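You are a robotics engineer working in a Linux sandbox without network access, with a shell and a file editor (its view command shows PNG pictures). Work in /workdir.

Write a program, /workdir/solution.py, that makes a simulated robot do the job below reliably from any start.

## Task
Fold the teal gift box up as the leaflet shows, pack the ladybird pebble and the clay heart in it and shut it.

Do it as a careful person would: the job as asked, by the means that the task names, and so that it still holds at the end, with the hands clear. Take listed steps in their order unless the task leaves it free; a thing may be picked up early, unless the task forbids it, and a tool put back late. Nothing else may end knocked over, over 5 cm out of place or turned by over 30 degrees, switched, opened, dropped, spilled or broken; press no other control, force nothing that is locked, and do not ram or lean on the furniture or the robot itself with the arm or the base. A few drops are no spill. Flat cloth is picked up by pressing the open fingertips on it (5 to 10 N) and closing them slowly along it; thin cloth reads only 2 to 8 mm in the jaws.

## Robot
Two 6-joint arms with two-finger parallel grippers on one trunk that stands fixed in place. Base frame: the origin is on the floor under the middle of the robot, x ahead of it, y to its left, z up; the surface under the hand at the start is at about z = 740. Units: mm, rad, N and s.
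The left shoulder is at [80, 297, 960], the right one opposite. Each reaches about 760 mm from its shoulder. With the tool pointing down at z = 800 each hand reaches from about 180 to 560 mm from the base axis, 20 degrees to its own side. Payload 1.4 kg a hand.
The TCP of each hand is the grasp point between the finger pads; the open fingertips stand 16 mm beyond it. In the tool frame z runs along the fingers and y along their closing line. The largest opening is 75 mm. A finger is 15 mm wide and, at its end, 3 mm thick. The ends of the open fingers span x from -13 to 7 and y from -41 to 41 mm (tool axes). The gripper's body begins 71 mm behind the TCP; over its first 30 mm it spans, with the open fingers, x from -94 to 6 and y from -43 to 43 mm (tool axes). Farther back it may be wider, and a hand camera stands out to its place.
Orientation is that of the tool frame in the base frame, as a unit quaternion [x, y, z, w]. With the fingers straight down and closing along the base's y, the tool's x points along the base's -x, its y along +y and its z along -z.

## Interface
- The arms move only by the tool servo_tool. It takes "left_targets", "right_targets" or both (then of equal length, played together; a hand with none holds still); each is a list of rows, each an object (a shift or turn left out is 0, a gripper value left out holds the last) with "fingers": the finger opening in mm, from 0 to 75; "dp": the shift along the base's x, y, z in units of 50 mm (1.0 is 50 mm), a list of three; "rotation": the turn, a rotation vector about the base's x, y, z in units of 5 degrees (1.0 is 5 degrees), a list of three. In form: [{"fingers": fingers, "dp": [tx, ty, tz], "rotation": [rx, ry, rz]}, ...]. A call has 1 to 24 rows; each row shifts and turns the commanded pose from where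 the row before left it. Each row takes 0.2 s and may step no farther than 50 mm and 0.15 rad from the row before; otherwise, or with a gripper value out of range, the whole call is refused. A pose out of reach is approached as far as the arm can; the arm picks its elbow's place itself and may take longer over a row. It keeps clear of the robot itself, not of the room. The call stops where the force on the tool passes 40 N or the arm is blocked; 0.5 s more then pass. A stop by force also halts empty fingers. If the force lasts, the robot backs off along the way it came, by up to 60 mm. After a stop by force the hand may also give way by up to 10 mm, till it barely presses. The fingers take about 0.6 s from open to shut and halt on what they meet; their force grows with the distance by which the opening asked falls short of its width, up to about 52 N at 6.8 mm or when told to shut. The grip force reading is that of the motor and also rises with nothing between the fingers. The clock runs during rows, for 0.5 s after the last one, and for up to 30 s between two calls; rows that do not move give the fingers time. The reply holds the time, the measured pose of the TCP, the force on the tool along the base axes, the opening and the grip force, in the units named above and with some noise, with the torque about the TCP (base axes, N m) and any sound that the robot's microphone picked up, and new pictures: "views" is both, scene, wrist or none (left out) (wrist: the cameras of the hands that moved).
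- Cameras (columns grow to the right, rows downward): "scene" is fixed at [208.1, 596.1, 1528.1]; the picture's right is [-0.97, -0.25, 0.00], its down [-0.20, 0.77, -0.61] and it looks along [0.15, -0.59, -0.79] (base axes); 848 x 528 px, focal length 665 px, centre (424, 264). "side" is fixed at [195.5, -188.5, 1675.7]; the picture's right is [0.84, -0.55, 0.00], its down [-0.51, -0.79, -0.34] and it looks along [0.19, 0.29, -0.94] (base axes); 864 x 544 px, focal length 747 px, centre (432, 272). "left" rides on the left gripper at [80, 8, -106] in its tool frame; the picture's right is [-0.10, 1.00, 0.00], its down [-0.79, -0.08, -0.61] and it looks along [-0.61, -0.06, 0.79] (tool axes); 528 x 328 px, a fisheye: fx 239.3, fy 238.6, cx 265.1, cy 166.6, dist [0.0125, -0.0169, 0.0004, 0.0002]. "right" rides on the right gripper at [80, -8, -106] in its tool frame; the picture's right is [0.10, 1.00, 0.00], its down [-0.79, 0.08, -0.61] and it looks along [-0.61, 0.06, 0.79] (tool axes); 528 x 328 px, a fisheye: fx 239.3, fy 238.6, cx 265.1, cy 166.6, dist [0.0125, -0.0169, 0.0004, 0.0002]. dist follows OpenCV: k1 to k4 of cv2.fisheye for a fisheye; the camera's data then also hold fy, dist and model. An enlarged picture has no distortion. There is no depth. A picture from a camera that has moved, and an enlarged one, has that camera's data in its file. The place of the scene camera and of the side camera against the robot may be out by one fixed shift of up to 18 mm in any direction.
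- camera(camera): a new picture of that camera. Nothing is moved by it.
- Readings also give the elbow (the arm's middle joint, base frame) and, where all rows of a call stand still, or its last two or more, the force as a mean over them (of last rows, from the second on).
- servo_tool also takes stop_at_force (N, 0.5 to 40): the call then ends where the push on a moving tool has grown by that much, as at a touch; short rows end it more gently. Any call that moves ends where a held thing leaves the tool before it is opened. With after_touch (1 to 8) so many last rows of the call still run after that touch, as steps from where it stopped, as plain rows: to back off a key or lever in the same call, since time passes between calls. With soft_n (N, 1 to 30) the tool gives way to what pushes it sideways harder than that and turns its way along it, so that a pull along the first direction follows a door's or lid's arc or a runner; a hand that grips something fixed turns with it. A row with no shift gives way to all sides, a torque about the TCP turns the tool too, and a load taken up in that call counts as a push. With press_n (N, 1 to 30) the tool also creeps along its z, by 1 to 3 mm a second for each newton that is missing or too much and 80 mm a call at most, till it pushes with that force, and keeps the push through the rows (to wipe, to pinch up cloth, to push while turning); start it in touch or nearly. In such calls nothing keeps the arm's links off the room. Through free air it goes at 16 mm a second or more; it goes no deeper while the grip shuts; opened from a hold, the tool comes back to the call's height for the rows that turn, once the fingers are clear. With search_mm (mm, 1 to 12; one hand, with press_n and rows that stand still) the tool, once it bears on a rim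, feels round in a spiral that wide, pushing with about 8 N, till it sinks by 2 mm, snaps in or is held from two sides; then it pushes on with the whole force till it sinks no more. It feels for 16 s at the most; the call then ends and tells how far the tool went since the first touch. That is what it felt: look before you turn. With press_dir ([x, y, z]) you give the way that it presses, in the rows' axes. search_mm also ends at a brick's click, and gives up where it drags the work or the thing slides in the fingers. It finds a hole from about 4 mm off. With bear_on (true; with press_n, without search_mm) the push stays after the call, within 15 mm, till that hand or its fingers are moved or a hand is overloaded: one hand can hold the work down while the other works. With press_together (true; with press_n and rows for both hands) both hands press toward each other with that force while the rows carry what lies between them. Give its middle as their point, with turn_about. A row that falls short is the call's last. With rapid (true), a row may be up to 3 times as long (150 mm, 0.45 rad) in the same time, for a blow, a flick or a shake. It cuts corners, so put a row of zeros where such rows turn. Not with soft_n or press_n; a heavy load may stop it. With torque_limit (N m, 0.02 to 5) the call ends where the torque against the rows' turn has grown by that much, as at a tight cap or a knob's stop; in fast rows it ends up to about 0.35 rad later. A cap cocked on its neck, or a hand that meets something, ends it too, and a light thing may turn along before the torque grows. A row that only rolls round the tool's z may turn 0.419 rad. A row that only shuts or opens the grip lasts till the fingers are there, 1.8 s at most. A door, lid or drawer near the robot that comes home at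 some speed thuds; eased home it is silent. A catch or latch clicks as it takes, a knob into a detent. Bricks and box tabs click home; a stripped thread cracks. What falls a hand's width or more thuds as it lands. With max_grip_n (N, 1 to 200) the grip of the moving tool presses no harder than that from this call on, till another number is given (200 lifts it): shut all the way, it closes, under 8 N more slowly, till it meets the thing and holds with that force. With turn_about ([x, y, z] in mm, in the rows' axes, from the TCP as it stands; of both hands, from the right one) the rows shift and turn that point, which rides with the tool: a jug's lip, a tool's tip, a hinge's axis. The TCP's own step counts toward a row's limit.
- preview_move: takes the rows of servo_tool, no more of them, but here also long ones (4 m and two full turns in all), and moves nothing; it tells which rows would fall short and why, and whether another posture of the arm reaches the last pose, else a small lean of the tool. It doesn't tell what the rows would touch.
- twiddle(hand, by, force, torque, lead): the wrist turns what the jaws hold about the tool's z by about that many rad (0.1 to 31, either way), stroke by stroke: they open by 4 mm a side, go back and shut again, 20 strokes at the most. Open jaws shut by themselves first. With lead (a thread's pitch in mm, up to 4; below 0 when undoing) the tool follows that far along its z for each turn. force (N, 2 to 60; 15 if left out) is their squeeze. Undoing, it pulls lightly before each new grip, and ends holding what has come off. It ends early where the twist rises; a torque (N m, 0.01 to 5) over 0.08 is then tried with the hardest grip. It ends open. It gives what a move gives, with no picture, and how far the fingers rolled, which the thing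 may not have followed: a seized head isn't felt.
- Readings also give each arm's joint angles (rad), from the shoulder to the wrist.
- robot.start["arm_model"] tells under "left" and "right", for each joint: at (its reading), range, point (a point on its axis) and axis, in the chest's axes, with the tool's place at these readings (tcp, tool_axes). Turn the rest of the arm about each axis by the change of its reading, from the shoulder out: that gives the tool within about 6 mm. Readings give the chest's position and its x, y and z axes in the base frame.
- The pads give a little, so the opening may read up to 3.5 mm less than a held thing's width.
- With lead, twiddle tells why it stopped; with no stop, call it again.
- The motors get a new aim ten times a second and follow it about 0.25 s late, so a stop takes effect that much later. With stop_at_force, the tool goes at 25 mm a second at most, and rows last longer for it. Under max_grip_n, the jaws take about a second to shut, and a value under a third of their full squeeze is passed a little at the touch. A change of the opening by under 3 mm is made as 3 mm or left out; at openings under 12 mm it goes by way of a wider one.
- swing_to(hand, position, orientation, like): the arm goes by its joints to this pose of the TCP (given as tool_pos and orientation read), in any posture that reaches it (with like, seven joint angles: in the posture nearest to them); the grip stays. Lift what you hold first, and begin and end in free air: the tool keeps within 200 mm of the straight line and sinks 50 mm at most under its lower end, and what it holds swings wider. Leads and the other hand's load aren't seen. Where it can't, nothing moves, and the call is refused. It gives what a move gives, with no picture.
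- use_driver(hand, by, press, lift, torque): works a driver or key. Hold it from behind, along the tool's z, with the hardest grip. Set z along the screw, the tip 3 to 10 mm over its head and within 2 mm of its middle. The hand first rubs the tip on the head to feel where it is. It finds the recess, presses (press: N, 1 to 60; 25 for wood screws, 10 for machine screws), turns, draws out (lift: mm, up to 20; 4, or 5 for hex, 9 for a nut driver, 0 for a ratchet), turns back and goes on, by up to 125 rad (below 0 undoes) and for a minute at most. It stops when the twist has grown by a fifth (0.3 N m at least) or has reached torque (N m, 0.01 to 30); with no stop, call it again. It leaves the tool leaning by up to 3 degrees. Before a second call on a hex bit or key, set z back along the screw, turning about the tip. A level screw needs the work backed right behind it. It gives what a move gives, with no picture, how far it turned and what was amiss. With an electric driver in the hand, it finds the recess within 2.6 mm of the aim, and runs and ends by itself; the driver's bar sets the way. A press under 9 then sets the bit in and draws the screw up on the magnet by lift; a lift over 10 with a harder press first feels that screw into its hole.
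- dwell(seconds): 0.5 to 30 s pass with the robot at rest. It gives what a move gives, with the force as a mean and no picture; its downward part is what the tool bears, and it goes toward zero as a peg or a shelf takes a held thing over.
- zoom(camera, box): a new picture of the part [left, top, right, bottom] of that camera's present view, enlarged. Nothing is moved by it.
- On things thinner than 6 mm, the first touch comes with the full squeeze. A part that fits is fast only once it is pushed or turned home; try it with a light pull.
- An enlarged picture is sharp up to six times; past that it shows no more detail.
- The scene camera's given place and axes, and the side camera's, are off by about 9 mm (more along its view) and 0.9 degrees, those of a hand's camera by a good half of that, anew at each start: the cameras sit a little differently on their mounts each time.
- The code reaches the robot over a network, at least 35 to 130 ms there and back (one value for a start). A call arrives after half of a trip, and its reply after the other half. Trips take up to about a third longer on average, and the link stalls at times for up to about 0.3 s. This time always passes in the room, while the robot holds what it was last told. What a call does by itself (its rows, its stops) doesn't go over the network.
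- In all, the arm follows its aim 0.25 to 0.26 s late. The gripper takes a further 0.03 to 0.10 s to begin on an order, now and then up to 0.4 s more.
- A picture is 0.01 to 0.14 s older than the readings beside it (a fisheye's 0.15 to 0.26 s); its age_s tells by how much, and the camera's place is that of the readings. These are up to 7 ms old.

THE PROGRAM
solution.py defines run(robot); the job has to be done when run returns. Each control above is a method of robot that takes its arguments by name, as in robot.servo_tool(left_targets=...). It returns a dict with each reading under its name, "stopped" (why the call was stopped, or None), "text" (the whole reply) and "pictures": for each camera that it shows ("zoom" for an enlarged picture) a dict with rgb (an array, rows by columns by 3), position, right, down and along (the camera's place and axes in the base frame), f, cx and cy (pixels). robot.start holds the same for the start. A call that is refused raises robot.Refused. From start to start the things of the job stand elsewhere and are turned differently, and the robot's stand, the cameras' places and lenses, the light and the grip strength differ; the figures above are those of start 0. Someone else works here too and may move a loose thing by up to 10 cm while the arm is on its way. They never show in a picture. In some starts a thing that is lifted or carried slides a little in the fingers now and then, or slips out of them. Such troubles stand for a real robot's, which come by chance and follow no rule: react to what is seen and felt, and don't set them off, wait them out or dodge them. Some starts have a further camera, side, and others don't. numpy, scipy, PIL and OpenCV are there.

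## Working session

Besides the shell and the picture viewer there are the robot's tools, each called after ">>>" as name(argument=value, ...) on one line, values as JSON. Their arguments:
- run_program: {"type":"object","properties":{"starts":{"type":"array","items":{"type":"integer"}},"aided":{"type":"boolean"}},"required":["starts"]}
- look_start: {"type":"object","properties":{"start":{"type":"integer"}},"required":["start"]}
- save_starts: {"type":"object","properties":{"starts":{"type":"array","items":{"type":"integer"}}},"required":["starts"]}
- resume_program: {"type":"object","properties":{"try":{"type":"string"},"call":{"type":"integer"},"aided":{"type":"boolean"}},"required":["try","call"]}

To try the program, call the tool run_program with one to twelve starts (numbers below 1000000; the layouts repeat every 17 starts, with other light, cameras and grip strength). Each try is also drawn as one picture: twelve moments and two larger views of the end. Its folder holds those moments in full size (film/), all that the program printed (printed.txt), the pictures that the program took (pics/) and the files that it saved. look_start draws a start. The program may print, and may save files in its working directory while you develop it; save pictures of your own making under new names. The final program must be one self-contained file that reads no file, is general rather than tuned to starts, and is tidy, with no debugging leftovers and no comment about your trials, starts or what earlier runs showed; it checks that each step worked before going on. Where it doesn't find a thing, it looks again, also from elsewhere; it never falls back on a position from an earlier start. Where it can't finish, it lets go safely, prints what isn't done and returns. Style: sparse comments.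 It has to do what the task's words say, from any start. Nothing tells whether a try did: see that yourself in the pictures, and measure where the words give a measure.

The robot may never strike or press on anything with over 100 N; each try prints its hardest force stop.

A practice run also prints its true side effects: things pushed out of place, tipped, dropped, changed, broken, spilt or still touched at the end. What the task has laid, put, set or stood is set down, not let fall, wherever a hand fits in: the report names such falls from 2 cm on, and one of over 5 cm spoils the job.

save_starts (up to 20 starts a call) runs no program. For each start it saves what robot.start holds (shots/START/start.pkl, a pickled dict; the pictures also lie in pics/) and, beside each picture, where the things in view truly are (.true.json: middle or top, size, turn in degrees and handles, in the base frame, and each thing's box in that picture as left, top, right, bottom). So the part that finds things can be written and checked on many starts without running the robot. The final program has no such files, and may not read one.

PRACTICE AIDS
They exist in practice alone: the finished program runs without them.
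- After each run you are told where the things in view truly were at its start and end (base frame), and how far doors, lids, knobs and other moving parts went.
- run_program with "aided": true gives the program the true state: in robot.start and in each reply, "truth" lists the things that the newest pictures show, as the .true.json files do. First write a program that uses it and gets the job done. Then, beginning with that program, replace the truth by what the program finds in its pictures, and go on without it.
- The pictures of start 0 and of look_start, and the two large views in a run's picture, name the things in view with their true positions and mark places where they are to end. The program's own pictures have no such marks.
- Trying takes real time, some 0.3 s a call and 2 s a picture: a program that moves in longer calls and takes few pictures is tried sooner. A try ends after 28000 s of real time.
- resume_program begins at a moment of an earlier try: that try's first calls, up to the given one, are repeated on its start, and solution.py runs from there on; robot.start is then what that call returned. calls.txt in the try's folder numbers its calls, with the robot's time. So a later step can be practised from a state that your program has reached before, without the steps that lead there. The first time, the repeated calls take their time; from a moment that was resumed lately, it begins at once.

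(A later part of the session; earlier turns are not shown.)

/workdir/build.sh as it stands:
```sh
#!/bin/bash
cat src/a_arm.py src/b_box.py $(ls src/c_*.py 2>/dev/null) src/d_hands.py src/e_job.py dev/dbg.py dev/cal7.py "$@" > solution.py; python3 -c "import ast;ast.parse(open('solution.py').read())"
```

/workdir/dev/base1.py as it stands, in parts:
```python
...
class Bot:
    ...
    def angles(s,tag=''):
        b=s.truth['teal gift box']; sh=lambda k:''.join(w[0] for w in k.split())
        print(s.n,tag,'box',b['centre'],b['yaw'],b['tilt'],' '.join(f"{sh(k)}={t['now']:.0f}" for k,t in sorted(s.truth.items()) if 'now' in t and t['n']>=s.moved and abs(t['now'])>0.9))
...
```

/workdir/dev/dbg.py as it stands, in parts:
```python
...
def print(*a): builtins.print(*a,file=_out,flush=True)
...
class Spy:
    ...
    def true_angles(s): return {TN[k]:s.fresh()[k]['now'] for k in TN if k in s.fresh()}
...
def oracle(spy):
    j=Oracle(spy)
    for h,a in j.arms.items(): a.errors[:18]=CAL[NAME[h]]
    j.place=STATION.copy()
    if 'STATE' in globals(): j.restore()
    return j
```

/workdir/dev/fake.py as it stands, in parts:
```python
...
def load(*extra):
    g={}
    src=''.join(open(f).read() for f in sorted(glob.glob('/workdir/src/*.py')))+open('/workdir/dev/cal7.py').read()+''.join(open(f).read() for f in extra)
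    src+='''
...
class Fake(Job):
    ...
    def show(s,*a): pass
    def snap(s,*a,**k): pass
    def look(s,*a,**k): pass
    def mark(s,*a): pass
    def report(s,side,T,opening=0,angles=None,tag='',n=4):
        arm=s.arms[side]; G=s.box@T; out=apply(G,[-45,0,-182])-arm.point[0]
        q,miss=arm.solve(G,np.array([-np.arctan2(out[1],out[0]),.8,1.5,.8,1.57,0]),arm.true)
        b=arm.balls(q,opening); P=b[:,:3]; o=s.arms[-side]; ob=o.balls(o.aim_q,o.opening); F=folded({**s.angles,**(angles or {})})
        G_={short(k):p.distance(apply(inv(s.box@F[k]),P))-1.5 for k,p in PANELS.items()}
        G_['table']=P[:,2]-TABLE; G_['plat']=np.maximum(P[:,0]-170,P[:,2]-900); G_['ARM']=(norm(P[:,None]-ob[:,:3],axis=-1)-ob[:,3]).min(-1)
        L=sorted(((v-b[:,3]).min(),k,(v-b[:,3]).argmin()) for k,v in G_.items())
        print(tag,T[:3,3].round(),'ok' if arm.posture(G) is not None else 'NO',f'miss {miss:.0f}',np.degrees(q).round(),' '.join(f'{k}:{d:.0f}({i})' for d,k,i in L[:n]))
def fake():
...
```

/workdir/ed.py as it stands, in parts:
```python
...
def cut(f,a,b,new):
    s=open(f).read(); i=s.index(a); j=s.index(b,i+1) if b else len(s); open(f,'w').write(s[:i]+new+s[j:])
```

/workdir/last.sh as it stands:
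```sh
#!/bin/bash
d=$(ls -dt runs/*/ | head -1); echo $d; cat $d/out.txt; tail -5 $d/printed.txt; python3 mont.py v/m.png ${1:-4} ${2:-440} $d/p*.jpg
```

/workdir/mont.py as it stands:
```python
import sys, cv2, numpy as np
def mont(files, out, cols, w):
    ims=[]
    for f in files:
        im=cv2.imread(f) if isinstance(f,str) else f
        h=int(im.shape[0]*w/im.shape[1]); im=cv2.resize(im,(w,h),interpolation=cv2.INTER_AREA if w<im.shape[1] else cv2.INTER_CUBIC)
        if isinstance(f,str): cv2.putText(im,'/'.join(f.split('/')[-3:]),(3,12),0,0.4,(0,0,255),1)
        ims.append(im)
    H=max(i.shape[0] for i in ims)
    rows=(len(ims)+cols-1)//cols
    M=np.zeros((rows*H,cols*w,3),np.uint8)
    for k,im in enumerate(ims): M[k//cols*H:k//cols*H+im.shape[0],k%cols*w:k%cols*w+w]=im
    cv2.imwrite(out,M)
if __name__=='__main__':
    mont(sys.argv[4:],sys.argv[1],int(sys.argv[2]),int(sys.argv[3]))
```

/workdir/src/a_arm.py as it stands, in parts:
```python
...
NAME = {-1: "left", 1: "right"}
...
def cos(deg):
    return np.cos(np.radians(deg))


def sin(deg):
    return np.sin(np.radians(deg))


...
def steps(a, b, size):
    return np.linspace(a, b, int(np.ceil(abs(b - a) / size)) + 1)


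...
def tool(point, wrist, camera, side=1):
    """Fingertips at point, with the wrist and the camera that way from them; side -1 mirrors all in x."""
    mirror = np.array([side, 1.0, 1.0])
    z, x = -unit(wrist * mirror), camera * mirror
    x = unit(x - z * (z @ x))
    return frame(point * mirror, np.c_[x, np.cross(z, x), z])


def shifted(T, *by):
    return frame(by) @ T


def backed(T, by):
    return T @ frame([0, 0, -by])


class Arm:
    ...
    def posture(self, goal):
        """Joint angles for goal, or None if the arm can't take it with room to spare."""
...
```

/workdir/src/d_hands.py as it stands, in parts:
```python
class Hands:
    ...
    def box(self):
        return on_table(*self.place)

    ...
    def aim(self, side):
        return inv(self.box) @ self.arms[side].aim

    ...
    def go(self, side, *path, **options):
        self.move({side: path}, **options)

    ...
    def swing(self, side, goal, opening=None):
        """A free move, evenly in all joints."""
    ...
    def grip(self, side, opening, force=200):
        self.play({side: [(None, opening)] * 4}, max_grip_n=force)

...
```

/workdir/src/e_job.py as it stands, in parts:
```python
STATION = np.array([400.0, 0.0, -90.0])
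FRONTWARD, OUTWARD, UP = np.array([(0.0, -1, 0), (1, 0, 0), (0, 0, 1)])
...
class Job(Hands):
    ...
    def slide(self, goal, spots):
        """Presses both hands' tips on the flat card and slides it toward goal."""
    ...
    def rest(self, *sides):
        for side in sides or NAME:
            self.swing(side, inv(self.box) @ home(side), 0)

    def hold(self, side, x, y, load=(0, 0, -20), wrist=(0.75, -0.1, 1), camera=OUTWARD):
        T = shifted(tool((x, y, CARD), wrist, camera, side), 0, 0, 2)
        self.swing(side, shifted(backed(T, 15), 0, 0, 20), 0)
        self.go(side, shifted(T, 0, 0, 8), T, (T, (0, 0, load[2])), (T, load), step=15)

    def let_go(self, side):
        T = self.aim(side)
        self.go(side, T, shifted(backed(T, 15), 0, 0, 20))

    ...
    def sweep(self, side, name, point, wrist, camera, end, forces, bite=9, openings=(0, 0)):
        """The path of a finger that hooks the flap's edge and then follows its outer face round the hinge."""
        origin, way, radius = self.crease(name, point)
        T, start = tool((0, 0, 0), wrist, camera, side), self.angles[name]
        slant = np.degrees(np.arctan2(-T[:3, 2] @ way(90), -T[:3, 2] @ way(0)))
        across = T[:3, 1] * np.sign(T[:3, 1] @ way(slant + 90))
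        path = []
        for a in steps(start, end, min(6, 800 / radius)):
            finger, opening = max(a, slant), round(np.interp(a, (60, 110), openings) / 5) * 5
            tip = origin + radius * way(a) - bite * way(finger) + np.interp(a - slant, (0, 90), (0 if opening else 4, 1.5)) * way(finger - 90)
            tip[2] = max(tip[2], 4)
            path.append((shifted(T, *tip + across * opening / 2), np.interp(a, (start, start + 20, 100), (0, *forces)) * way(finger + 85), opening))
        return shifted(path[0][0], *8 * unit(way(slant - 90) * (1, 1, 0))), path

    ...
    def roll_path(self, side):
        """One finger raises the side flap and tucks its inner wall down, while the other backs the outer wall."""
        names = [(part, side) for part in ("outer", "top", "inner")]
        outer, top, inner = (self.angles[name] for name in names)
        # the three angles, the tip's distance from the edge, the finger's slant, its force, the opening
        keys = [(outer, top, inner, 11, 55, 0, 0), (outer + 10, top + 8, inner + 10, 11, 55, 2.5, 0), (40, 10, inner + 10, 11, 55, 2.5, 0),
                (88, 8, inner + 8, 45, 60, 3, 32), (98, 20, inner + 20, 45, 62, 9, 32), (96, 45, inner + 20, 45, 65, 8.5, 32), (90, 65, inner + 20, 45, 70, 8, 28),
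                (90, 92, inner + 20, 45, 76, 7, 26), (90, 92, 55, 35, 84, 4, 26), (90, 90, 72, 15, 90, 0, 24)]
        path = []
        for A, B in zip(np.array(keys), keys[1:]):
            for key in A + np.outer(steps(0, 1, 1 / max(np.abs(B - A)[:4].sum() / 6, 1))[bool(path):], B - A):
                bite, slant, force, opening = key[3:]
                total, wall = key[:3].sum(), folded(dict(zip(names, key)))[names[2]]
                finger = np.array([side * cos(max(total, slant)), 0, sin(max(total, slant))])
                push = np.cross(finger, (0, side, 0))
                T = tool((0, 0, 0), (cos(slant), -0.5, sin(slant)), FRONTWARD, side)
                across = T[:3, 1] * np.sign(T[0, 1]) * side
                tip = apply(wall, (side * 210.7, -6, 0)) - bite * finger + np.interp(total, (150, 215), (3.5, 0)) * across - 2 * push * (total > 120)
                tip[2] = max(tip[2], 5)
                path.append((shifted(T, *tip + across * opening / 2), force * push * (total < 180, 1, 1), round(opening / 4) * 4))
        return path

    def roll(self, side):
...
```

```bash
cd /workdir && ./last.sh 5 380
```

```text
runs/058_start7/
19 t=19 look [341.0, -45.0, 742.0] -113.0 0 
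31 t=43 look [385.0, -4.0, 742.0] -97.0 0 
35 prise R p [179.4 -27.6   3.8] err [ 1.5 -2.6 -2.2] F [ 4.2  0.5 21.5] o 63.8 g 10.6 q [ 27.  26. 127.  17. 101.  28.]
36 prise R p [178.1 -27.7   7.3] err [ 0.2 -2.7 -1.7] F [ 5.  -1.1 21.5] o 63.7 g 9.8 q [ 30.  28. 123.  23. 106.  30.]
37 prise R p [176.4 -27.6  10.4] err [-1.  -2.6 -1.5] F [ 5.4 -0.7 22.5] o 63.4 g 9.0 q [ 33.  31. 118.  29. 111.  33.]
38 prise R p [174.9 -27.   13.2] err [-1.9 -2.  -1.4] F [ 4.4 -0.8 23.1] o 63.0 g 10.2 q [ 35.  34. 113.  35. 115.  36.]
39 prise R p [172.9 -26.7  16.1] err [-2.9 -1.7 -1. ] F [ 6.6 -1.3 23.2] o 62.7 g 8.2 q [ 37.  38. 107.  42. 119.  39.]
40 prise R p [170.9 -26.2  18. ] err [-3.8 -1.2 -1.3] F [ 6.3 -1.4 23.6] o 61.0 g 8.0 q [ 40.  43. 101.  49. 123.  42.]
41 prise R p [168.6 -26.2  20.1] err [-4.7 -1.2 -1.2] F [ 4.7 -0.5 24.2] o 60.2 g 8.1 q [ 42.  48.  95.  56. 126.  46.]
43 t=61 prise [385.0, -6.0, 742.0] -97.0 0 tR=2 iR=43
49 t=67 look [385.0, -6.0, 742.0] -97.0 0 iR=18
MARK flatprised 49
TROUBLE the right arm can't reach [ 338. -236.  771.]
```

```bash
cd /workdir && cat > dev/x2.py <<'E'
def main(spy):
    j=oracle(spy)
    j.slide(j.place+(STATION+(10,0,0)-j.place)*1.3,[(s*115,-15) for s in NAME]); j.rest(); j.look()
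    j.hold(-1,38,-8,(3,0,-20),(.6,-.15,1)); j.mark('flathold')
    j.trace=4; j.roll(1); j.trace=0; j.look(); j.mark('roll')
E
./build.sh runs/058_start7/mark_flatprised.txt dev/x2.py
```

```text
(no output)
```

>>> resume_program(try="058_start7", call=49, aided=true)

```text
start 7: the program ran to its end; ended at 124 s after 38 calls; force stops 0; side effects: gift box is still touched; gift box right inner is still touched; picture: runs/059_start7/film.png
truly, at the start (base frame, mm): teal gift box middle [364.0, -8.0, 741.0], turned -98.0 degrees; ladybird pebble middle [286.0, 249.0, 751.0], turned -126.0 degrees; teal gift box inside top [368.0, -8.0, 743.0], turned -98.0 degrees; clay heart middle [290.0, -398.0, 748.0], turned -104.0 degrees; teal gift box right inner wall middle [340.0, -187.0, 741.0], turned to -0.0 degrees (shut 90.0, open 0.0); teal gift box right wall top middle [345.0, -154.0, 741.0], turned to -0.0 degrees (shut 90.0, open 0.0); teal gift box right outer wall middle [349.0, -121.0, 741.0], turned to -0.0 degrees (shut 90.0, open 0.0); teal gift box right back ear middle [428.0, -118.0, 741.0], turned to 0.0 degrees (shut 90.0, open 0.0); teal gift box right lid wing middle [507.0, -122.0, 741.0], turned to 0.0 degrees (shut 90.0, open 0.0); teal gift box right front ear middle [273.0, -98.0, 741.0], turned to -0.0 degrees (shut 90.0, open 0.0); teal gift box left front ear middle [300.0, 103.0, 741.0], turned to -0.0 degrees (shut 90.0, open 0.0); teal gift box front wall middle [286.0, 3.0, 741.0], turned to 0.0 degrees (shut 90.0, open 0.0); teal gift box back wall middle [443.0, -18.0, 741.0], turned to -0.0 degrees (shut 90.0, open 0.0); teal gift box left outer wall middle [379.0, 105.0, 741.0], turned to -0.0 degrees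 (shut 90.0, open 0.0); teal gift box left wall top middle [384.0, 139.0, 741.0], turned to -0.0 degrees (shut 90.0, open 0.0); teal gift box lid middle [520.0, -28.0, 741.0], turned to -0.0 degrees (shut 90.0, open 0.0)
truly, at the end (base frame, mm): teal gift box middle [403.0, -2.0, 741.0], turned -95.0 degrees; ladybird pebble middle [286.0, 249.0, 751.0], turned -126.0 degrees; teal gift box inside top [407.0, -2.0, 743.0], turned -95.0 degrees; clay heart middle [290.0, -398.0, 748.0], turned -104.0 degrees; teal gift box right inner wall middle [398.0, -60.0, 834.0], turned to 19.3 degrees (shut 90.0, open 0.0); teal gift box right wall top middle [397.0, -75.0, 805.0], turned to 0.7 degrees (shut 90.0, open 0.0); teal gift box left outer wall middle [412.0, 112.0, 742.0], turned to 0.0 degrees (shut 90.0, open 0.0); teal gift box right outer wall middle [397.0, -80.0, 772.0], turned to 99.0 degrees (shut 90.0, open 0.0); teal gift box front wall middle [324.0, 4.0, 742.0], turned to 0.0 degrees (shut 90.0, open 0.0); teal gift box left front ear middle [334.0, 105.0, 742.0], turned to 0.0 degrees (shut 90.0, open 0.0); teal gift box left wall top middle [415.0, 145.0, 742.0], turned to 0.1 degrees (shut 90.0, open 0.0); teal gift box right front ear middle [317.0, -97.0, 742.0], turned to 0.0 degrees (shut 90.0, open 0.0); teal gift box back wall middle [483.0, -8.0, 741.0], turned to -0.0 degrees (shut 90.0, open 0.0); teal gift box left back ear middle [489.0, 93.0, 742.0], turned to 0.0 degrees (shut 90.0, open 0.0); teal gift box left inner wall middle [418.0, 178.0, 742.0], turned to 0.0 degrees (shut 90.0, open 0.0); teal gift box right back ear middle [473.0, -109.0, 742.0], turned to 0.0 degrees (shut 90.0, open 0.0)
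truly, parts that move: teal gift box right inner wall turns from 90 (shut) to 0 (open) degrees: -0 at the start, -0 to 43 on the way, 19.3 at the end; teal gift box right wall top turns from 90 (shut) to 0 (open) degrees: -0 at the start, -0 to 12.2 on the way, 0.7 at the end; teal gift box right outer wall turns from 90 (shut) to 0 (open) degrees: -0 at the start, -0.1 to 132.9 on the way, 99 at the end; teal gift box right back ear turns from 90 (shut) to 0 (open) degrees: 0 at the start, 0 to 0 on the way, 0 at the end; teal gift box right lid wing turns from 90 (shut) to 0 (open) degrees: 0 at the start, 0 to 0 on the way, 0 at the end; teal gift box right front ear turns from 90 (shut) to 0 (open) degrees: -0 at the start, -0 to -0 on the way, 0 at the end; teal gift box left front ear turns from 90 (shut) to 0 (open) degrees: -0 at the start, -0 to -0 on the way, 0 at the end; teal gift box front wall turns from 90 (shut) to 0 (open) degrees: 0 at the start, 0 to 0 on the way, 0 at the end
```

```bash
cd /workdir && ./last.sh 5 380
```

```text
runs/059_start7/
60 t=86 look [403.0, -2.0, 742.0] -95.0 0 iR=18
MARK flathold 62
   64 4 [202.  -5.  24.] e [ 2.  1. -0.] [ 0. -0. -0.] F [ 2.  0. -2.] o 0.0 g 40.9 [403.0, -2.0, 741.0] -95.0 tR=4 iR=28
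   65 8 [176.  -5.  60.] e [-7.  1.  5.] [1. 2. 1.] F [ 1. -1. -2.] o 0.0 g 40.8 [403.0, -2.0, 741.0] -95.0 oR=11 tR=12 iR=41
   66 12 [150.  -5.  91.] e [-6.  1.  5.] [1. 2. 1.] F [ 2.  1. -2.] o 0.0 g 41.0 [403.0, -2.0, 741.0] -95.0 oR=34 tR=11 iR=37
   67 16 [127.  -6.  98.] e [-8.  0.  6.] [1. 2. 1.] F [ 3. -2.  1.] o 7.8 g 0.1 [403.0, -2.0, 741.0] -95.0 oR=49 tR=11 iR=39
   68 20 [111.  -7.  95.] e [-9. -1.  6.] [0. 2. 1.] F [ 3. -3.  1.] o 15.7 g 0.1 [403.0, -2.0, 741.0] -95.0 oR=66 tR=9 iR=33
   69 24 [96. -8. 88.] e [-10.  -2.   6.] [0. 2. 2.] F [ 3. -3.  1.] o 23.7 g 0.1 [403.0, -2.0, 741.0] -95.0 oR=80 tR=8 iR=31
   70 28 [87. -7. 80.] e [-10.  -1.   6.] [0. 3. 1.] F [ 3. -3.  2.] o 31.7 g 0.7 [403.0, -2.0, 741.0] -95.0 oR=91 tR=6 iR=29
   71 32 [ 76. -17.  66.] e [ -7. -11.  -5.] [-2.  1.  2.] F [ 2. -3.  3.] o 31.7 g 0.6 [403.0, -2.0, 741.0] -95.0 oR=107 tR=4 iR=24
   72 36 [ 92. -35.  39.] e [ 18. -29. -28.] [-6. -4.  0.] F [1. 0. 0.] o 31.7 g 0.1 [403.0, -2.0, 741.0] -95.0 oR=104 iR=20
   73 40 [105. -39.  29.] e [ 32. -33. -34.] [-7. -7. -0.] F [ 3. -2.  1.] o 31.7 g 0.0 [403.0, -2.0, 741.0] -95.0 oR=86 iR=20
   74 44 [105. -39.  30.] e [ 29. -33. -30.] [-7. -6.  0.] F [ 3. -3.  1.] o 27.5 g 0.0 [403.0, -2.0, 741.0] -95.0 oR=87 iR=20
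   75 48 [100. -35.  30.] e [ 25. -29. -24.] [-6. -5.  0.] F [ 4. -4.  1.] o 27.5 g 0.0 [403.0, -2.0, 741.0] -95.0 oR=94 iR=20
   76 52 [ 94. -28.  31.] e [ 21. -22. -16.] [-4. -4.  0.] F [ 7. -5.  1.] o 23.5 g 0.0 [403.0, -2.0, 741.0] -95.0 oR=101 iR=20
   77 56 [ 88. -22.  29.] e [ 16. -16.  -7.] [-3. -3.  0.] F [ 8. -5.  3.] o 23.4 g 0.1 [403.0, -2.0, 741.0] -95.0 oR=116 iR=20
   78 60 [ 82. -15.  24.] e [11. -9. -1.] [-2. -2.  0.] F [ 7. -4.  2.] o 23.5 g 0.0 [403.0, -2.0, 741.0] -95.0 oR=133 iR=20
   79 64 [ 81. -15.  24.] e [10. -9.  3.] [-2. -2.  0.] F [ 3. -2.  4.] o 23.4 g 0.0 [403.0, -2.0, 741.0] -95.0 oR=133 iR=20
80 roll R p [83.2 -9.  20.7] err [ 3.2 -3.  -1.2] F [-2.9  1.6 -1.1] o 0.0 g 36.8 q [ 40.  30. 117.  12. 110.  36.]
81 t=120 roll [403.0, -2.0, 741.0] -95.0 0 oR=108 iR=20
87 t=124 look [403.0, -2.0, 741.0] -95.0 0 oR=99 iR=19
MARK roll 87
```

```bash
cd /workdir && cat > dev/x2.py <<'E'
def main(spy):
    j=oracle(spy)
    T = tool((80, 2, 6), (0, -0.5, 1), FRONTWARD, 1)
    j.grip(1,13); j.go(1,(T,(0,0,0)),(T,(0,0,-15)),step=6); j.grip(1,9.5); j.show('dn',1); j.snap('dn',1)
    j.angles.update(spy.true_angles())
    j.let_go(-1); j.trace=2
    for name,pt,w,F,bite in (('front',(-20,-110),(.7,-.22,1),(2,3),10),('back',(-80,195),(.8,.05,1),(1,1.2),12)):
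        pre,path=j.sweep(-1,name,pt,w,OUTWARD,96,F,bite)
        j.swing(-1,shifted(pre,0,0,25),0); j.go(-1,pre,*path); j.show('sw',-1,1); j.snap('sw',1)
        j.go(-1,*[p[0] for p in path[::-1][:6]]); j.go(-1,backed(j.aim(-1),30)); j.snap('off',1); j.angles.update(spy.true_angles())
    j.rest(-1); j.mark('upright'); j.snap('up')
    j.grip(1,0); j.show('g',1); j.snap('g',1)
    for o in (13,0,20,0,30,0): j.grip(1,o); j.show('g',1); j.snap('g',1)
E
./build.sh runs/056_start7/mark_pinch.txt dev/x2.py
```

```text
(no output)
```

>>> resume_program(try="056_start7", call=234, aided=true)

```text
start 7: the program ran to its end; ended at 435 s after 43 calls; force stops 0; side effects: gift box is still touched; gift box right side is still touched; gift box right inner is still touched; picture: runs/060_start7/film.png
truly, at the start (base frame, mm): teal gift box middle [364.0, -8.0, 741.0], turned -98.0 degrees; ladybird pebble middle [286.0, 249.0, 751.0], turned -126.0 degrees; teal gift box inside top [368.0, -8.0, 743.0], turned -98.0 degrees; clay heart middle [290.0, -398.0, 748.0], turned -104.0 degrees; teal gift box right inner wall middle [340.0, -187.0, 741.0], turned to -0.0 degrees (shut 90.0, open 0.0); teal gift box right wall top middle [345.0, -154.0, 741.0], turned to -0.0 degrees (shut 90.0, open 0.0); teal gift box right outer wall middle [349.0, -121.0, 741.0], turned to -0.0 degrees (shut 90.0, open 0.0); teal gift box right back ear middle [428.0, -118.0, 741.0], turned to 0.0 degrees (shut 90.0, open 0.0); teal gift box right lid wing middle [507.0, -122.0, 741.0], turned to 0.0 degrees (shut 90.0, open 0.0); teal gift box right front ear middle [273.0, -98.0, 741.0], turned to -0.0 degrees (shut 90.0, open 0.0); teal gift box left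 front ear middle [300.0, 103.0, 741.0], turned to -0.0 degrees (shut 90.0, open 0.0); teal gift box front wall middle [286.0, 3.0, 741.0], turned to 0.0 degrees (shut 90.0, open 0.0); teal gift box back wall middle [443.0, -18.0, 741.0], turned to -0.0 degrees (shut 90.0, open 0.0); teal gift box left outer wall middle [379.0, 105.0, 741.0], turned to -0.0 degrees (shut 90.0, open 0.0); teal gift box left wall top middle [384.0, 139.0, 741.0], turned to -0.0 degrees (shut 90.0, open 0.0); teal gift box lid middle [520.0, -28.0, 741.0], turned to -0.0 degrees (shut 90.0, open 0.0)
truly, at the end (base frame, mm): teal gift box middle [406.0, 1.0, 741.0], turned -91.0 degrees; ladybird pebble middle [286.0, 249.0, 751.0], turned -126.0 degrees; teal gift box inside top [410.0, 1.0, 743.0], turned -91.0 degrees; clay heart middle [290.0, -398.0, 748.0], turned -104.0 degrees; teal gift box right outer wall middle [405.0, -82.0, 772.0], turned to 90.0 degrees (shut 90.0, open 0.0); teal gift box right inner wall middle [405.0, -76.0, 775.0], turned to 113.0 degrees (shut 90.0, open 0.0); teal gift box right front ear middle [366.0, -78.0, 776.0], turned to 89.5 degrees (shut 90.0, open 0.0); teal gift box right wall top middle [405.0, -79.0, 804.0], turned to 67.1 degrees (shut 90.0, open 0.0); teal gift box right back ear middle [451.0, -80.0, 777.0], turned to 89.5 degrees (shut 90.0, open 0.0); teal gift box front wall middle [347.0, 2.0, 770.0], turned to 70.1 degrees (shut 90.0, open 0.0); teal gift box back wall middle [471.0, 0.0, 768.0], turned to 58.5 degrees (shut 90.0, open 0.0); teal gift box right lid wing middle [511.0, -95.0, 833.0], turned to 1.3 degrees (shut 90.0, open 0.0); teal gift box lid middle [513.0, -1.0, 833.0], turned to -1.3 degrees (shut 90.0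, open 0.0); teal gift box left inner wall middle [410.0, 180.0, 751.0], turned to 18.5 degrees (shut 90.0, open 0.0); teal gift box left back ear middle [454.0, 78.0, 777.0], turned to 95.6 degrees (shut 90.0, open 0.0); teal gift box left wall top middle [409.0, 149.0, 742.0], turned to 0.6 degrees (shut 90.0, open 0.0)
truly, parts that move: teal gift box right inner wall turns from 90 (shut) to 0 (open) degrees: -0 at the start, -0 to 113 on the way, 113 at the end; teal gift box right wall top turns from 90 (shut) to 0 (open) degrees: -0 at the start, -0 to 74.4 on the way, 67.1 at the end; teal gift box right outer wall turns from 90 (shut) to 0 (open) degrees: -0 at the start, -0 to 93.3 on the way, 90 at the end; teal gift box right back ear turns from 90 (shut) to 0 (open) degrees: 0 at the start, 0 to 96.1 on the way, 89.5 at the end; teal gift box right lid wing turns from 90 (shut) to 0 (open) degrees: 0 at the start, 0 to 1.3 on the way, 1.3 at the end; teal gift box right front ear turns from 90 (shut) to 0 (open) degrees: -0 at the start, -0 to 97.4 on the way, 89.5 at the end; teal gift box left front ear turns from 90 (shut) to 0 (open) degrees: -0 at the start, -1.3 to -0 on the way, -1.3 at the end; teal gift box front wall turns from 90 (shut) to 0 (open) degrees: 0 at the start, 0 to 70.9 on the way, 70.1 at the end
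```

```bash
cd /workdir && ./last.sh 5 380
```

```text
runs/060_start7/
237 dn R p [80.5 -2.7  2.5] err [ 0.5 -4.7 -3.5] F [ 0.9 -0.9 16.8] o 10.2 g 10.4 q [ 38.  34. 115.   7. 106.  31.]
238 t=393 dn [403.0, 1.0, 741.0] -90.0 0 front=58 back=60 beL=96 iL=19 feR=91 beR=91 oR=91 tR=68 iR=111
  >> 239 stopped in row 3 (right hand): the held thing left the tool; the commanded pose is now the measured one
   242 2 [-23. -88.  40.] e [-3. -5. -3.] [-1.  1. -0.] F [-2. -3.  1.] o 0.0 g 38.2 [405.0, 1.0, 741.0] -91.0 front=58 back=60 beL=96 feR=89 beR=89 oR=90 tR=68 iR=111
   243 4 [-21. -75.  46.] e [-1. -3. -2.] [-0.  0. -0.] F [-1. -3.  1.] o 0.0 g 38.1 [405.0, 1.0, 741.0] -91.0 front=64 back=60 beL=96 feR=89 beR=89 oR=90 tR=68 iR=112
   244 6 [-22. -68.  49.] e [-2. -6. -2.] [-1.  1. -0.] F [-1. -7.  2.] o 0.0 g 38.5 [405.0, 1.0, 741.0] -91.0 front=70 back=60 beL=96 feR=89 beR=89 oR=90 tR=68 iR=112
   245 8 [-24. -64.  49.] e [ -4. -12.  -4.] [-2.  1. -0.] F [-1. -7.  4.] o 0.0 g 38.0 [408.0, 2.0, 741.0] -92.0 front=71 back=60 beL=96 feR=89 beR=89 oR=90 tR=68 iR=112
   246 10 [-25. -62.  49.] e [ -5. -15.  -4.] [-3.  1.  0.] F [-3. -9.  4.] o 0.0 g 37.7 [409.0, 2.0, 741.0] -93.0 front=71 back=60 beL=96 feR=89 beR=89 oR=90 tR=68 iR=112
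246 sw L p [-25.2 -62.   49.1] err [ -5.2 -14.8  -3.5] F [-3.4 -8.7  3.9] o 0.0 g 37.7 q [ 39.  21. 127.   3.  69. -47.]
246 sw R p [79.8 -1.1  1.9] err [-0.2 -3.1 -4.1] F [ 0.9 -1.8 16. ] o 9.9 g 4.0 q [ 38.  35. 115.   7. 107.  31.]
247 t=404 sw [409.0, 2.0, 741.0] -93.0 0 front=71 back=60 beL=96 feR=89 beR=89 oR=90 tR=68 iR=112
250 t=407 off [409.0, 2.0, 741.0] -93.0 0 front=71 back=60 beL=96 feR=89 beR=89 oR=90 tR=68 iR=112
   252 2 [-79. 137. 124.] e [ 1. 11.  9.] [ 4. -0. -1.] F [ 2. 12.  3.] o 0.0 g 37.4 [409.0, 2.0, 741.0] -93.0 front=70 back=58 lid=-4 beL=96 wL=-2 feR=89 beR=89 oR=90 tR=68 iR=112
   253 4 [-83.  93. 118.] e [-3. -9. -9.] [-2.  1. -0.] F [1. 9. 0.] o 0.0 g 37.9 [409.0, 2.0, 741.0] -93.0 front=70 back=58 lid=-2 beL=96 feR=89 beR=89 oR=90 tR=68 iR=112
   254 6 [-84.  64. 124.] e [ -4. -12.  -9.] [-3.  1. -0.] F [-1. -0. -0.] o 0.0 g 38.5 [409.0, 2.0, 741.0] -93.0 front=70 back=58 lid=-2 beL=96 feR=89 beR=89 oR=90 tR=68 iR=112
   255 8 [-84.  38. 127.] e [ -4. -13.  -9.] [-3.  1. -0.] F [-0.  6. -0.] o 0.0 g 37.8 [409.0, 2.0, 741.0] -93.0 front=70 back=58 lid=-2 beL=96 feR=89 beR=89 oR=90 tR=68 iR=112
   256 10 [-84.  25. 126.] e [ -4. -14.  -9.] [-3.  1. -0.] F [1. 8. 1.] o 0.0 g 38.1 [409.0, 2.0, 741.0] -93.0 front=70 back=58 beL=96 feR=89 beR=89 oR=90 tR=68 iR=112
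256 sw L p [-83.6  24.9 126.2] err [ -3.6 -13.8  -9. ] F [1.  7.8 0.9] o 0.0 g 38.1 q [ 19.  32.  89.  51.  52. -65.]
256 sw R p [79.7 -1.   2. ] err [-0.3 -3.  -4. ] F [ 1.6 -1.6 16.7] o 9.8 g 3.9 q [ 38.  35. 115.   8. 107.  31.]
257 t=417 sw [409.0, 2.0, 741.0] -93.0 0 front=70 back=58 beL=96 feR=89 beR=89 oR=90 tR=68 iR=112
260 t=420 off [409.0, 2.0, 741.0] -93.0 0 front=70 back=58 lid=-2 beL=96 feR=89 beR=89 oR=90 tR=68 iR=112
MARK upright 261
263 t=424 up [409.0, 2.0, 741.0] -93.0 0 front=70 back=58 lid=-2 beL=96 iL=19 feR=89 beR=89 oR=90 tR=68 iR=112
264 g R p [79.  -1.1  2.2] err [-1.  -3.1 -3.8] F [-0.3 -0.2 16.8] o 8.5 g 48.0 q [ 38.  35. 115.   8. 107.  31.]
265 t=425 g [408.0, 2.0, 741.0] -92.0 0 front=70 back=58 beL=96 iL=18 feR=90 beR=90 oR=90 tR=67 iR=113
266 g R p [80.9 -1.5  2.2] err [ 0.9 -3.5 -3.8] F [ 1.6 -1.5 16.7] o 12.5 g 0.1 q [ 38.  35. 115.   8. 107.  31.]
267 t=427 g [407.0, 2.0, 741.0] -92.0 0 front=70 back=58 beL=96 iL=18 feR=89 beR=89 oR=90 tR=67 iR=112
268 g R p [79.3 -1.5  2.2] err [-0.7 -3.5 -3.8] F [ 2.6 -0.6 15.2] o 8.3 g 52.9 q [ 38.  35. 115.   8. 106.  31.]
269 t=428 g [407.0, 2.0, 741.0] -92.0 0 front=70 back=58 beL=96 iL=18 feR=90 beR=90 oR=90 tR=67 iR=113
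270 g R p [84.2 -1.3  2.2] err [ 4.2 -3.3 -3.8] F [ 2.7 -0.6 16.6] o 20.3 g 0.0 q [ 38.  35. 115.   9. 107.  31.]
271 t=430 g [407.0, 2.0, 741.0] -92.0 0 front=70 back=58 beL=96 iL=18 feR=89 beR=89 oR=90 tR=67 iR=113
272 g R p [79.7 -1.3  2.3] err [-0.3 -3.3 -3.7] F [ 1.4 -1.4 16.2] o 8.3 g 53.1 q [ 38.  35. 115.   8. 106.  31.]
273 t=431 g [407.0, 1.0, 741.0] -91.0 0 front=70 back=58 beL=96 iL=18 feR=90 beR=90 oR=90 tR=67 iR=113
274 g R p [88.9 -1.2  2.6] err [ 8.9 -3.2 -3.4] F [ 2.9 -0.2 17.7] o 30.1 g 0.1 q [ 38.  34. 115.   9. 107.  30.]
275 t=433 g [407.0, 1.0, 741.0] -91.0 0 front=70 back=58 beL=96 iL=18 feR=89 beR=89 oR=90 tR=67 iR=113
276 g R p [79.9 -1.6  2.3] err [-0.1 -3.6 -3.7] F [ 1.2 -1.  16.4] o 8.3 g 53.3 q [ 38.  35. 115.   8. 107.  31.]
277 t=435 g [406.0, 1.0, 741.0] -91.0 0 front=70 back=58 beL=96 iL=18 feR=90 beR=90 oR=90 tR=67 iR=113
```

```bash
cd /workdir
python3 - <<'E'
from ed import *
cut('src/e_job.py','        keys = [(outer, top, inner, 11','        path = []\n        for A, B in zip(np.array(keys)','''        keys = [(outer, top, inner, 11, 55, 0, 0), (outer + 10, top + 8, inner + 10, 11, 55, 2.5, 0), (40, 10, inner + 10, 11, 55, 2.5, 0),
                (88, 8, inner + 8, 43, 55, 3, 28), (96, 20, inner + 20, 43, 55, 8, 28), (94, 45, inner + 20, 43, 55, 8, 28), (90, 70, inner + 20, 44, 52, 8, 24)]
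''')
E
sed -n '/def roll_path/,$p' src/e_job.py; cat ed.py
```

```text
    def roll_path(self, side):
        """One finger raises the side flap and tucks its inner wall down, while the other backs the outer wall."""
        names = [(part, side) for part in ("outer", "top", "inner")]
        outer, top, inner = (self.angles[name] for name in names)
        # the three angles, the tip's distance from the edge, the finger's slant, its force, the opening
        keys = [(outer, top, inner, 11, 55, 0, 0), (outer + 10, top + 8, inner + 10, 11, 55, 2.5, 0), (40, 10, inner + 10, 11, 55, 2.5, 0),
                (88, 8, inner + 8, 43, 55, 3, 28), (96, 20, inner + 20, 43, 55, 8, 28), (94, 45, inner + 20, 43, 55, 8, 28), (90, 70, inner + 20, 44, 52, 8, 24)]
        path = []
        for A, B in zip(np.array(keys), keys[1:]):
            for key in A + np.outer(steps(0, 1, 1 / max(np.abs(B - A)[:4].sum() / 6, 1))[bool(path):], B - A):
                bite, slant, force, opening = key[3:]
                total, wall = key[:3].sum(), folded(dict(zip(names, key)))[names[2]]
                finger = np.array([side * cos(max(total, slant)), 0, sin(max(total, slant))])
                push = np.cross(finger, (0, side, 0))
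                T = tool((0, 0, 0), (cos(slant), -0.5, sin(slant)), FRONTWARD, side)
                across = T[:3, 1] * np.sign(T[0, 1]) * side
                tip = apply(wall, (side * 210.7, -6, 0)) - bite * finger + np.interp(total, (150, 215), (3.5, 0)) * across - 2 * push * (total > 120)
                tip[2] = max(tip[2], 5)
                path.append((shifted(T, *tip + across * opening / 2), force * push * (total < 180, 1, 1), round(opening / 4) * 4))
        return path

    def roll(self, side):
        path = self.roll_path(side)
        before = shifted(path[0][0], 14 * side, 0, 0)
        self.swing(side, backed(before, 30), 0)
        self.go(side, before, *path, step=15)
        T = tool((80, -6, 22), (0, -0.5, 1), FRONTWARD, side)
        self.go(side, *[(T, (0, 0, 0), 0)] * 5)
        self.show("roll", side); self.snap("roll", side)
        self.grip(side, 30)
        self.go(side, backed(T, 75))
def sub(f,a,b,n=1):
    s=open(f).read(); assert s.count(a)==n or (n==0 and a in s),(s.count(a),a); open(f,'w').write(s.replace(a,b))
def cut(f,a,b,new):
    s=open(f).read(); i=s.index(a); j=s.index(b,i+1) if b else len(s); open(f,'w').write(s[:i]+new+s[j:])
```

```bash
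cd /workdir && python3 - <<'E'
from ed import *
cut('src/e_job.py','    def roll(self, side):',None,'''    def home_path(self, side):
        """The other hand's fingertip swings the inner wall down against the ears."""
        T = tool((0, 0, 0), (0.55, -0.55, 1), FRONTWARD, -side)
        path = []
        for a in steps(15, 90, 8):
            push = np.array([side * sin(a), 0, -cos(a)])
            tip = np.array([side * (76.2 - 46 * cos(a)), 0, 62.7 - 46 * sin(a)]) - 4 * push
            path.append((shifted(T, *tip), push * np.interp(a, (25, 50, 80, 90), (0, 3, 3, 5))))
        return path

    def roll(self, side):
        path, other = self.roll_path(side), self.home_path(side)
        before = shifted(path[0][0], 14 * side, 0, 0)
        self.swing(side, backed(before, 30), 0)
        self.go(side, before, *path, step=15)
        T = tool((76, 0, 48), (0.64, -0.45, 0.77), FRONTWARD, side)
        self.go(side, (T, (0, 0, -9), 22), (T, (0, 0, -18)))
        self.show("roll", side); self.snap("roll", side); self.mark("vblock")
        self.go(-side, self.aim(-side), shifted(self.aim(-side), 0, 0, 45), *other, other[-1], other[-1], step=15)
        self.show("roll", side, -side); self.snap("roll", side); self.mark("home")
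        self.go(-side, other[-1][0], other[0][0])
        self.go(side, (T, (0, 0, 0), 30), shifted(T, 0, 0, 45))
''')
E
cat > t10.py <<'E'
import sys; sys.path.insert(0,'dev'); from fake import load
globals().update(load('runs/049_start7/mark_ears.txt'))
j=fake(); j.angles.update(front=85,back=85); j.angles['front ear',-1]=90
for p in ('outer','top','inner'): j.angles[p,1]=90
T = tool((76, 0, 48), (0.64, -0.45, 0.77), FRONTWARD, 1)
j.report(1,T,22,n=7)
a=j.arms[1]; a.aim_q=a.q=a.posture(j.box@T); a.opening=22
for P,F in j.home_path(1)[::2]: j.report(-1,P,n=7)
print(j.roll_path(1)[-1])
E
python3 t10.py
```

```text
 [76.  0. 48.] ok miss 0 [ 21.  26. 135. -23.  68.  34.] tR:-4(1) iR:-4(1) oR:-3(1) feR:7(8) beR:8(0) wR:20(24) front:36(2)
 [31.  0. 55.] ok miss 0 [ 38.  32. 115.  -4.  85.  47.] lid:14(24) tuck:15(24) wL:19(24) ARM:32(0) front:36(2) iR:41(0) tR:41(0)
 [34.  0. 43.] ok miss 0 [ 38.  34. 115.  -6.  85.  48.] lid:13(24) tuck:15(23) wL:20(24) ARM:30(0) front:30(4) feR:37(0) iR:38(0)
 [41.  0. 33.] ok miss 0 [ 39.  36. 114.  -7.  85.  48.] lid:12(24) tuck:15(22) wL:23(24) front:24(6) ARM:25(1) base:29(0) feR:31(0)
 [50.  0. 25.] ok miss 0 [ 40.  38. 112.  -8.  86.  49.] lid:12(24) tuck:16(22) front:19(18) ARM:20(1) base:21(0) feR:22(0) iR:22(0)
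 [60.  0. 19.] ok miss 0 [ 41.  40. 111.  -8.  87.  50.] feR:11(0) lid:11(24) iR:11(0) beR:13(0) front:14(18) base:15(0) ARM:15(2)
 [72.  0. 17.] ok miss 0 [ 43.  42. 108.  -8.  87.  51.] iR:-0(0) feR:-0(0) beR:3(0) ARM:6(3) oR:6(0) tR:11(12) lid:11(24)
(array([[-0.3, -0.8, -0.6, 82.6],
       [-0.9, -0. ,  0.4, -6. ],
       [-0.4,  0.6, -0.7, 41.9],
       [ 0. ,  0. ,  0. ,  1. ]]), array([ 0.,  0., -0.]), 24)
```

```bash
cd /workdir && sed -i 's/tip = np.array(\[side \* (76.2 - 46 \* cos(a)), 0, /tip = np.array([side * (76.2 - 46 * cos(a)), -3, /' src/e_job.py && cat > dev/x2.py <<'E'
def main(spy):
    j=oracle(spy); j.hold(-1,38,-8,(3,0,-20),(.6,-.15,1))
    j.trace=4; j.roll(1); j.trace=0; j.look(); j.mark('roll')
E
./build.sh runs/049_start7/mark_ears.txt dev/x2.py
```

```text
(no output)
```

>>> resume_program(try="049_start7", call=225, aided=true)

```text
start 7: the program ran to its end; ended at 402 s after 28 calls; force stops 0; side effects: gift box is still touched; gift box right side is still touched; gift box right inner is still touched; picture: runs/061_start7/film.png
truly, at the start (base frame, mm): teal gift box middle [364.0, -8.0, 741.0], turned -98.0 degrees; ladybird pebble middle [286.0, 249.0, 751.0], turned -126.0 degrees; teal gift box inside top [368.0, -8.0, 743.0], turned -98.0 degrees; clay heart middle [290.0, -398.0, 748.0], turned -104.0 degrees; teal gift box right inner wall middle [340.0, -187.0, 741.0], turned to -0.0 degrees (shut 90.0, open 0.0); teal gift box right wall top middle [345.0, -154.0, 741.0], turned to -0.0 degrees (shut 90.0, open 0.0); teal gift box right outer wall middle [349.0, -121.0, 741.0], turned to -0.0 degrees (shut 90.0, open 0.0); teal gift box right back ear middle [428.0, -118.0, 741.0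], turned to 0.0 degrees (shut 90.0, open 0.0); teal gift box right lid wing middle [507.0, -122.0, 741.0], turned to 0.0 degrees (shut 90.0, open 0.0); teal gift box right front ear middle [273.0, -98.0, 741.0], turned to -0.0 degrees (shut 90.0, open 0.0); teal gift box left front ear middle [300.0, 103.0, 741.0], turned to -0.0 degrees (shut 90.0, open 0.0); teal gift box front wall middle [286.0, 3.0, 741.0], turned to 0.0 degrees (shut 90.0, open 0.0); teal gift box back wall middle [443.0, -18.0, 741.0], turned to -0.0 degrees (shut 90.0, open 0.0); teal gift box left outer wall middle [379.0, 105.0, 741.0], turned to -0.0 degrees (shut 90.0, open 0.0); teal gift box left wall top middle [384.0, 139.0, 741.0], turned to -0.0 degrees (shut 90.0, open 0.0); teal gift box lid middle [520.0, -28.0, 741.0], turned to -0.0 degrees (shut 90.0, open 0.0)
truly, at the end (base frame, mm): teal gift box middle [412.0, -20.0, 807.0], turned -96.0 degrees; ladybird pebble middle [286.0, 249.0, 751.0], turned -126.0 degrees; teal gift box inside top [416.0, -21.0, 809.0], turned -96.0 degrees; clay heart middle [290.0, -398.0, 748.0], turned -104.0 degrees; teal gift box right outer wall middle [402.0, -108.0, 824.0], turned to 87.9 degrees (shut 90.0, open 0.0); teal gift box right inner wall middle [404.0, -92.0, 831.0], turned to 78.4 degrees (shut 90.0, open 0.0); teal gift box right front ear middle [358.0, -100.0, 830.0], turned to 88.2 degrees (shut 90.0, open 0.0); teal gift box right wall top middle [402.0, -110.0, 855.0], turned to 80.9 degrees (shut 90.0, open 0.0); teal gift box front wall middle [348.0, -17.0, 833.0], turned to 59.4 degrees (shut 90.0, open 0.0); teal gift box right back ear middle [447.0, -110.0, 829.0], turned to 88.2 degrees (shut 90.0, open 0.0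); teal gift box back wall middle [476.0, -32.0, 833.0], turned to 59.8 degrees (shut 90.0, open 0.0); teal gift box left back ear middle [466.0, 51.0, 856.0], turned to 80.2 degrees (shut 90.0, open 0.0); teal gift box left front ear middle [359.0, 82.0, 848.0], turned to -1.3 degrees (shut 90.0, open 0.0); teal gift box left outer wall middle [425.0, 92.0, 825.0], turned to -0.7 degrees (shut 90.0, open 0.0); teal gift box right lid wing middle [503.0, -139.0, 884.0], turned to 1.3 degrees (shut 90.0, open 0.0); teal gift box lid middle [514.0, -47.0, 899.0], turned to 0.1 degrees (shut 90.0, open 0.0)
truly, parts that move: teal gift box right inner wall turns from 90 (shut) to 0 (open) degrees: -0 at the start, -0 to 82.4 on the way, 78.4 at the end; teal gift box right wall top turns from 90 (shut) to 0 (open) degrees: -0 at the start, -0 to 86.2 on the way, 80.9 at the end; teal gift box right outer wall turns from 90 (shut) to 0 (open) degrees: -0 at the start, -0 to 103.1 on the way, 87.9 at the end; teal gift box right back ear turns from 90 (shut) to 0 (open) degrees: 0 at the start, 0 to 120.6 on the way, 88.2 at the end; teal gift box right lid wing turns from 90 (shut) to 0 (open) degrees: 0 at the start, 0 to 1.3 on the way, 1.3 at the end; teal gift box right front ear turns from 90 (shut) to 0 (open) degrees: -0 at the start, -0 to 116.3 on the way, 88.2 at the end; teal gift box left front ear turns from 90 (shut) to 0 (open) degrees: -0 at the start, -1.3 to -0 on the way, -1.3 at the end; teal gift box front wall turns from 90 (shut) to 0 (open) degrees: 0 at the start, 0 to 59.4 on the way, 59.4 at the end
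```

```bash
cd /workdir && ./last.sh 5 380
```

```text
runs/061_start7/
   229 4 [201.  -6.  24.] e [ 1.  0. -1.] [-0.  0. -0.] F [ 1.  1. -0.] o 0.0 g 40.3 [402.0, 1.0, 741.0] -91.0 front=56 back=59 beL=96 iL=19 feR=96 beR=96 tR=4 iR=27
   230 8 [177.  -5.  60.] e [-6.  1.  5.] [0. 2. 1.] F [ 1. -0. -4.] o 0.0 g 40.6 [402.0, 1.0, 741.0] -91.0 front=56 back=59 beL=96 iL=19 feR=96 beR=96 oR=13 tR=10 iR=37
   231 12 [149.  -5.  90.] e [-7.  1.  4.] [0. 2. 1.] F [ 2. -0. -3.] o 0.0 g 41.1 [402.0, 1.0, 741.0] -91.0 front=56 back=59 beL=96 feR=96 beR=96 oR=34 tR=10 iR=36
   232 16 [127.  -5.  98.] e [-7.  1.  6.] [1. 2. 1.] F [ 2. -1.  0.] o 7.7 g 0.0 [402.0, 1.0, 741.0] -91.0 front=56 back=59 beL=96 feR=96 beR=96 oR=50 tR=11 iR=38
   233 20 [109.  -7.  94.] e [-7. -1.  5.] [0. 2. 1.] F [ 3. -1.  1.] o 16.2 g 0.1 [402.0, 1.0, 741.0] -91.0 front=56 back=59 beL=96 feR=96 beR=96 oR=67 tR=9 iR=33
   234 24 [93. -8. 88.] e [-8. -2.  6.] [-0.  2.  1.] F [ 3. -3.  3.] o 24.2 g 0.0 [402.0, 1.0, 741.0] -91.0 front=56 back=59 beL=96 feR=96 beR=96 oR=82 tR=7 iR=30
   235 28 [81. -8. 79.] e [-8. -2.  4.] [0. 2. 1.] F [ 1. -0.  3.] o 28.2 g 0.0 [402.0, 1.0, 741.0] -91.0 front=56 back=59 beL=96 feR=96 beR=96 oR=93 tR=6 iR=29
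   236 32 [ 72. -12.  69.] e [-6. -6. -2.] [-1.  1.  1.] F [ 1. -1.  5.] o 28.3 g 0.8 [402.0, 1.0, 741.0] -91.0 front=57 back=60 beL=96 feR=110 beR=114 oR=101 tR=10 iR=33
   237 36 [ 68. -12.  63.] e [-4. -6. -2.] [-1.  1.  1.] F [ 2. -2.  8.] o 28.6 g 2.4 [402.0, 1.0, 741.0] -91.0 front=57 back=59 beL=96 feR=116 beR=121 oR=103 tR=16 iR=42
   238 40 [ 75. -11.  50.] e [ 5. -5. -9.] [-2. -1. -1.] F [-2.  2.  6.] o 28.5 g 1.7 [402.0, 1.0, 741.0] -91.0 front=57 back=59 beL=96 feR=100 beR=100 oR=95 tR=70 iR=44
   239 44 [ 76. -12.  49.] e [ 5. -6. -7.] [-2. -1. -0.] F [0. 2. 8.] o 24.3 g 4.0 [402.0, 1.0, 741.0] -91.0 front=57 back=59 beL=96 feR=96 beR=96 oR=92 tR=74 iR=53
240 roll R p [ 78.6 -13.1  43.5] err [  2.6 -13.1  -4.5] F [ 0.9 -3.  20.9] o 23.2 g 9.2 q [ 21.  25. 135. -19.  68.  34.]
241 t=387 roll [402.0, 1.0, 741.0] -91.0 0 front=57 back=59 beL=96 feR=95 beR=95 oR=92 tR=75 iR=64
MARK vblock 241
   242 4 [32. -4. 50.] e [ 0. -1.  2.] [-0. -0. -0.] F [-1.  1.  2.] o 0.0 g 37.4 [402.0, 1.0, 741.0] -91.0 front=58 back=59 beL=96 feR=94 beR=94 oR=91 tR=82 iR=59
   243 8 [51. -8. 30.] e [ 6. -5.  1.] [-1. -1. -1.] F [-5. -4.  4.] o 0.0 g 38.1 [403.0, 1.0, 741.0] -91.0 front=59 back=59 beL=96 feR=92 beR=92 oR=90 tR=84 iR=63
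   244 12 [72. -3. 27.] e [ 6.  0. 10.] [ 1. -1. -1.] F [-5. -3.  3.] o 0.0 g 37.9 [403.0, -12.0, 767.0] -92.0 front=59 back=60 beL=96 feR=88 beR=88 oR=88 tR=86 iR=77
   245 16 [102.  -1.  42.] e [30.  2. 26.] [ 2. -6. -2.] F [-2. -2.  1.] o 0.0 g 38.1 [391.0, -29.0, 767.0] -98.0 front=59 back=60 beL=96 feR=88 beR=88 oR=88 tR=85 iR=82
245 roll R p [102.  -37.1   8.4] err [ 26.  -37.1 -39.6] F [-0.3  1.3 10.8] o 22.2 g 5.0 q [ 21.  28. 136. -15.  71.  33.]
245 roll L p [102.2  -1.1  42.3] err [30.1  1.9 25.6] F [-2.5 -2.3  1.4] o 0.0 g 38.1 q [ 44.  40. 108. -11.  85.  52.]
246 t=396 roll [391.0, -29.0, 767.0] -98.0 18 front=59 back=60 beL=96 feR=88 beR=88 oR=88 tR=85 iR=82
MARK home 246
253 t=401 look [412.0, -20.0, 807.0] -96.0 9 front=59 back=60 beL=80 feR=88 beR=88 oR=88 tR=81 iR=78
MARK roll 253
```

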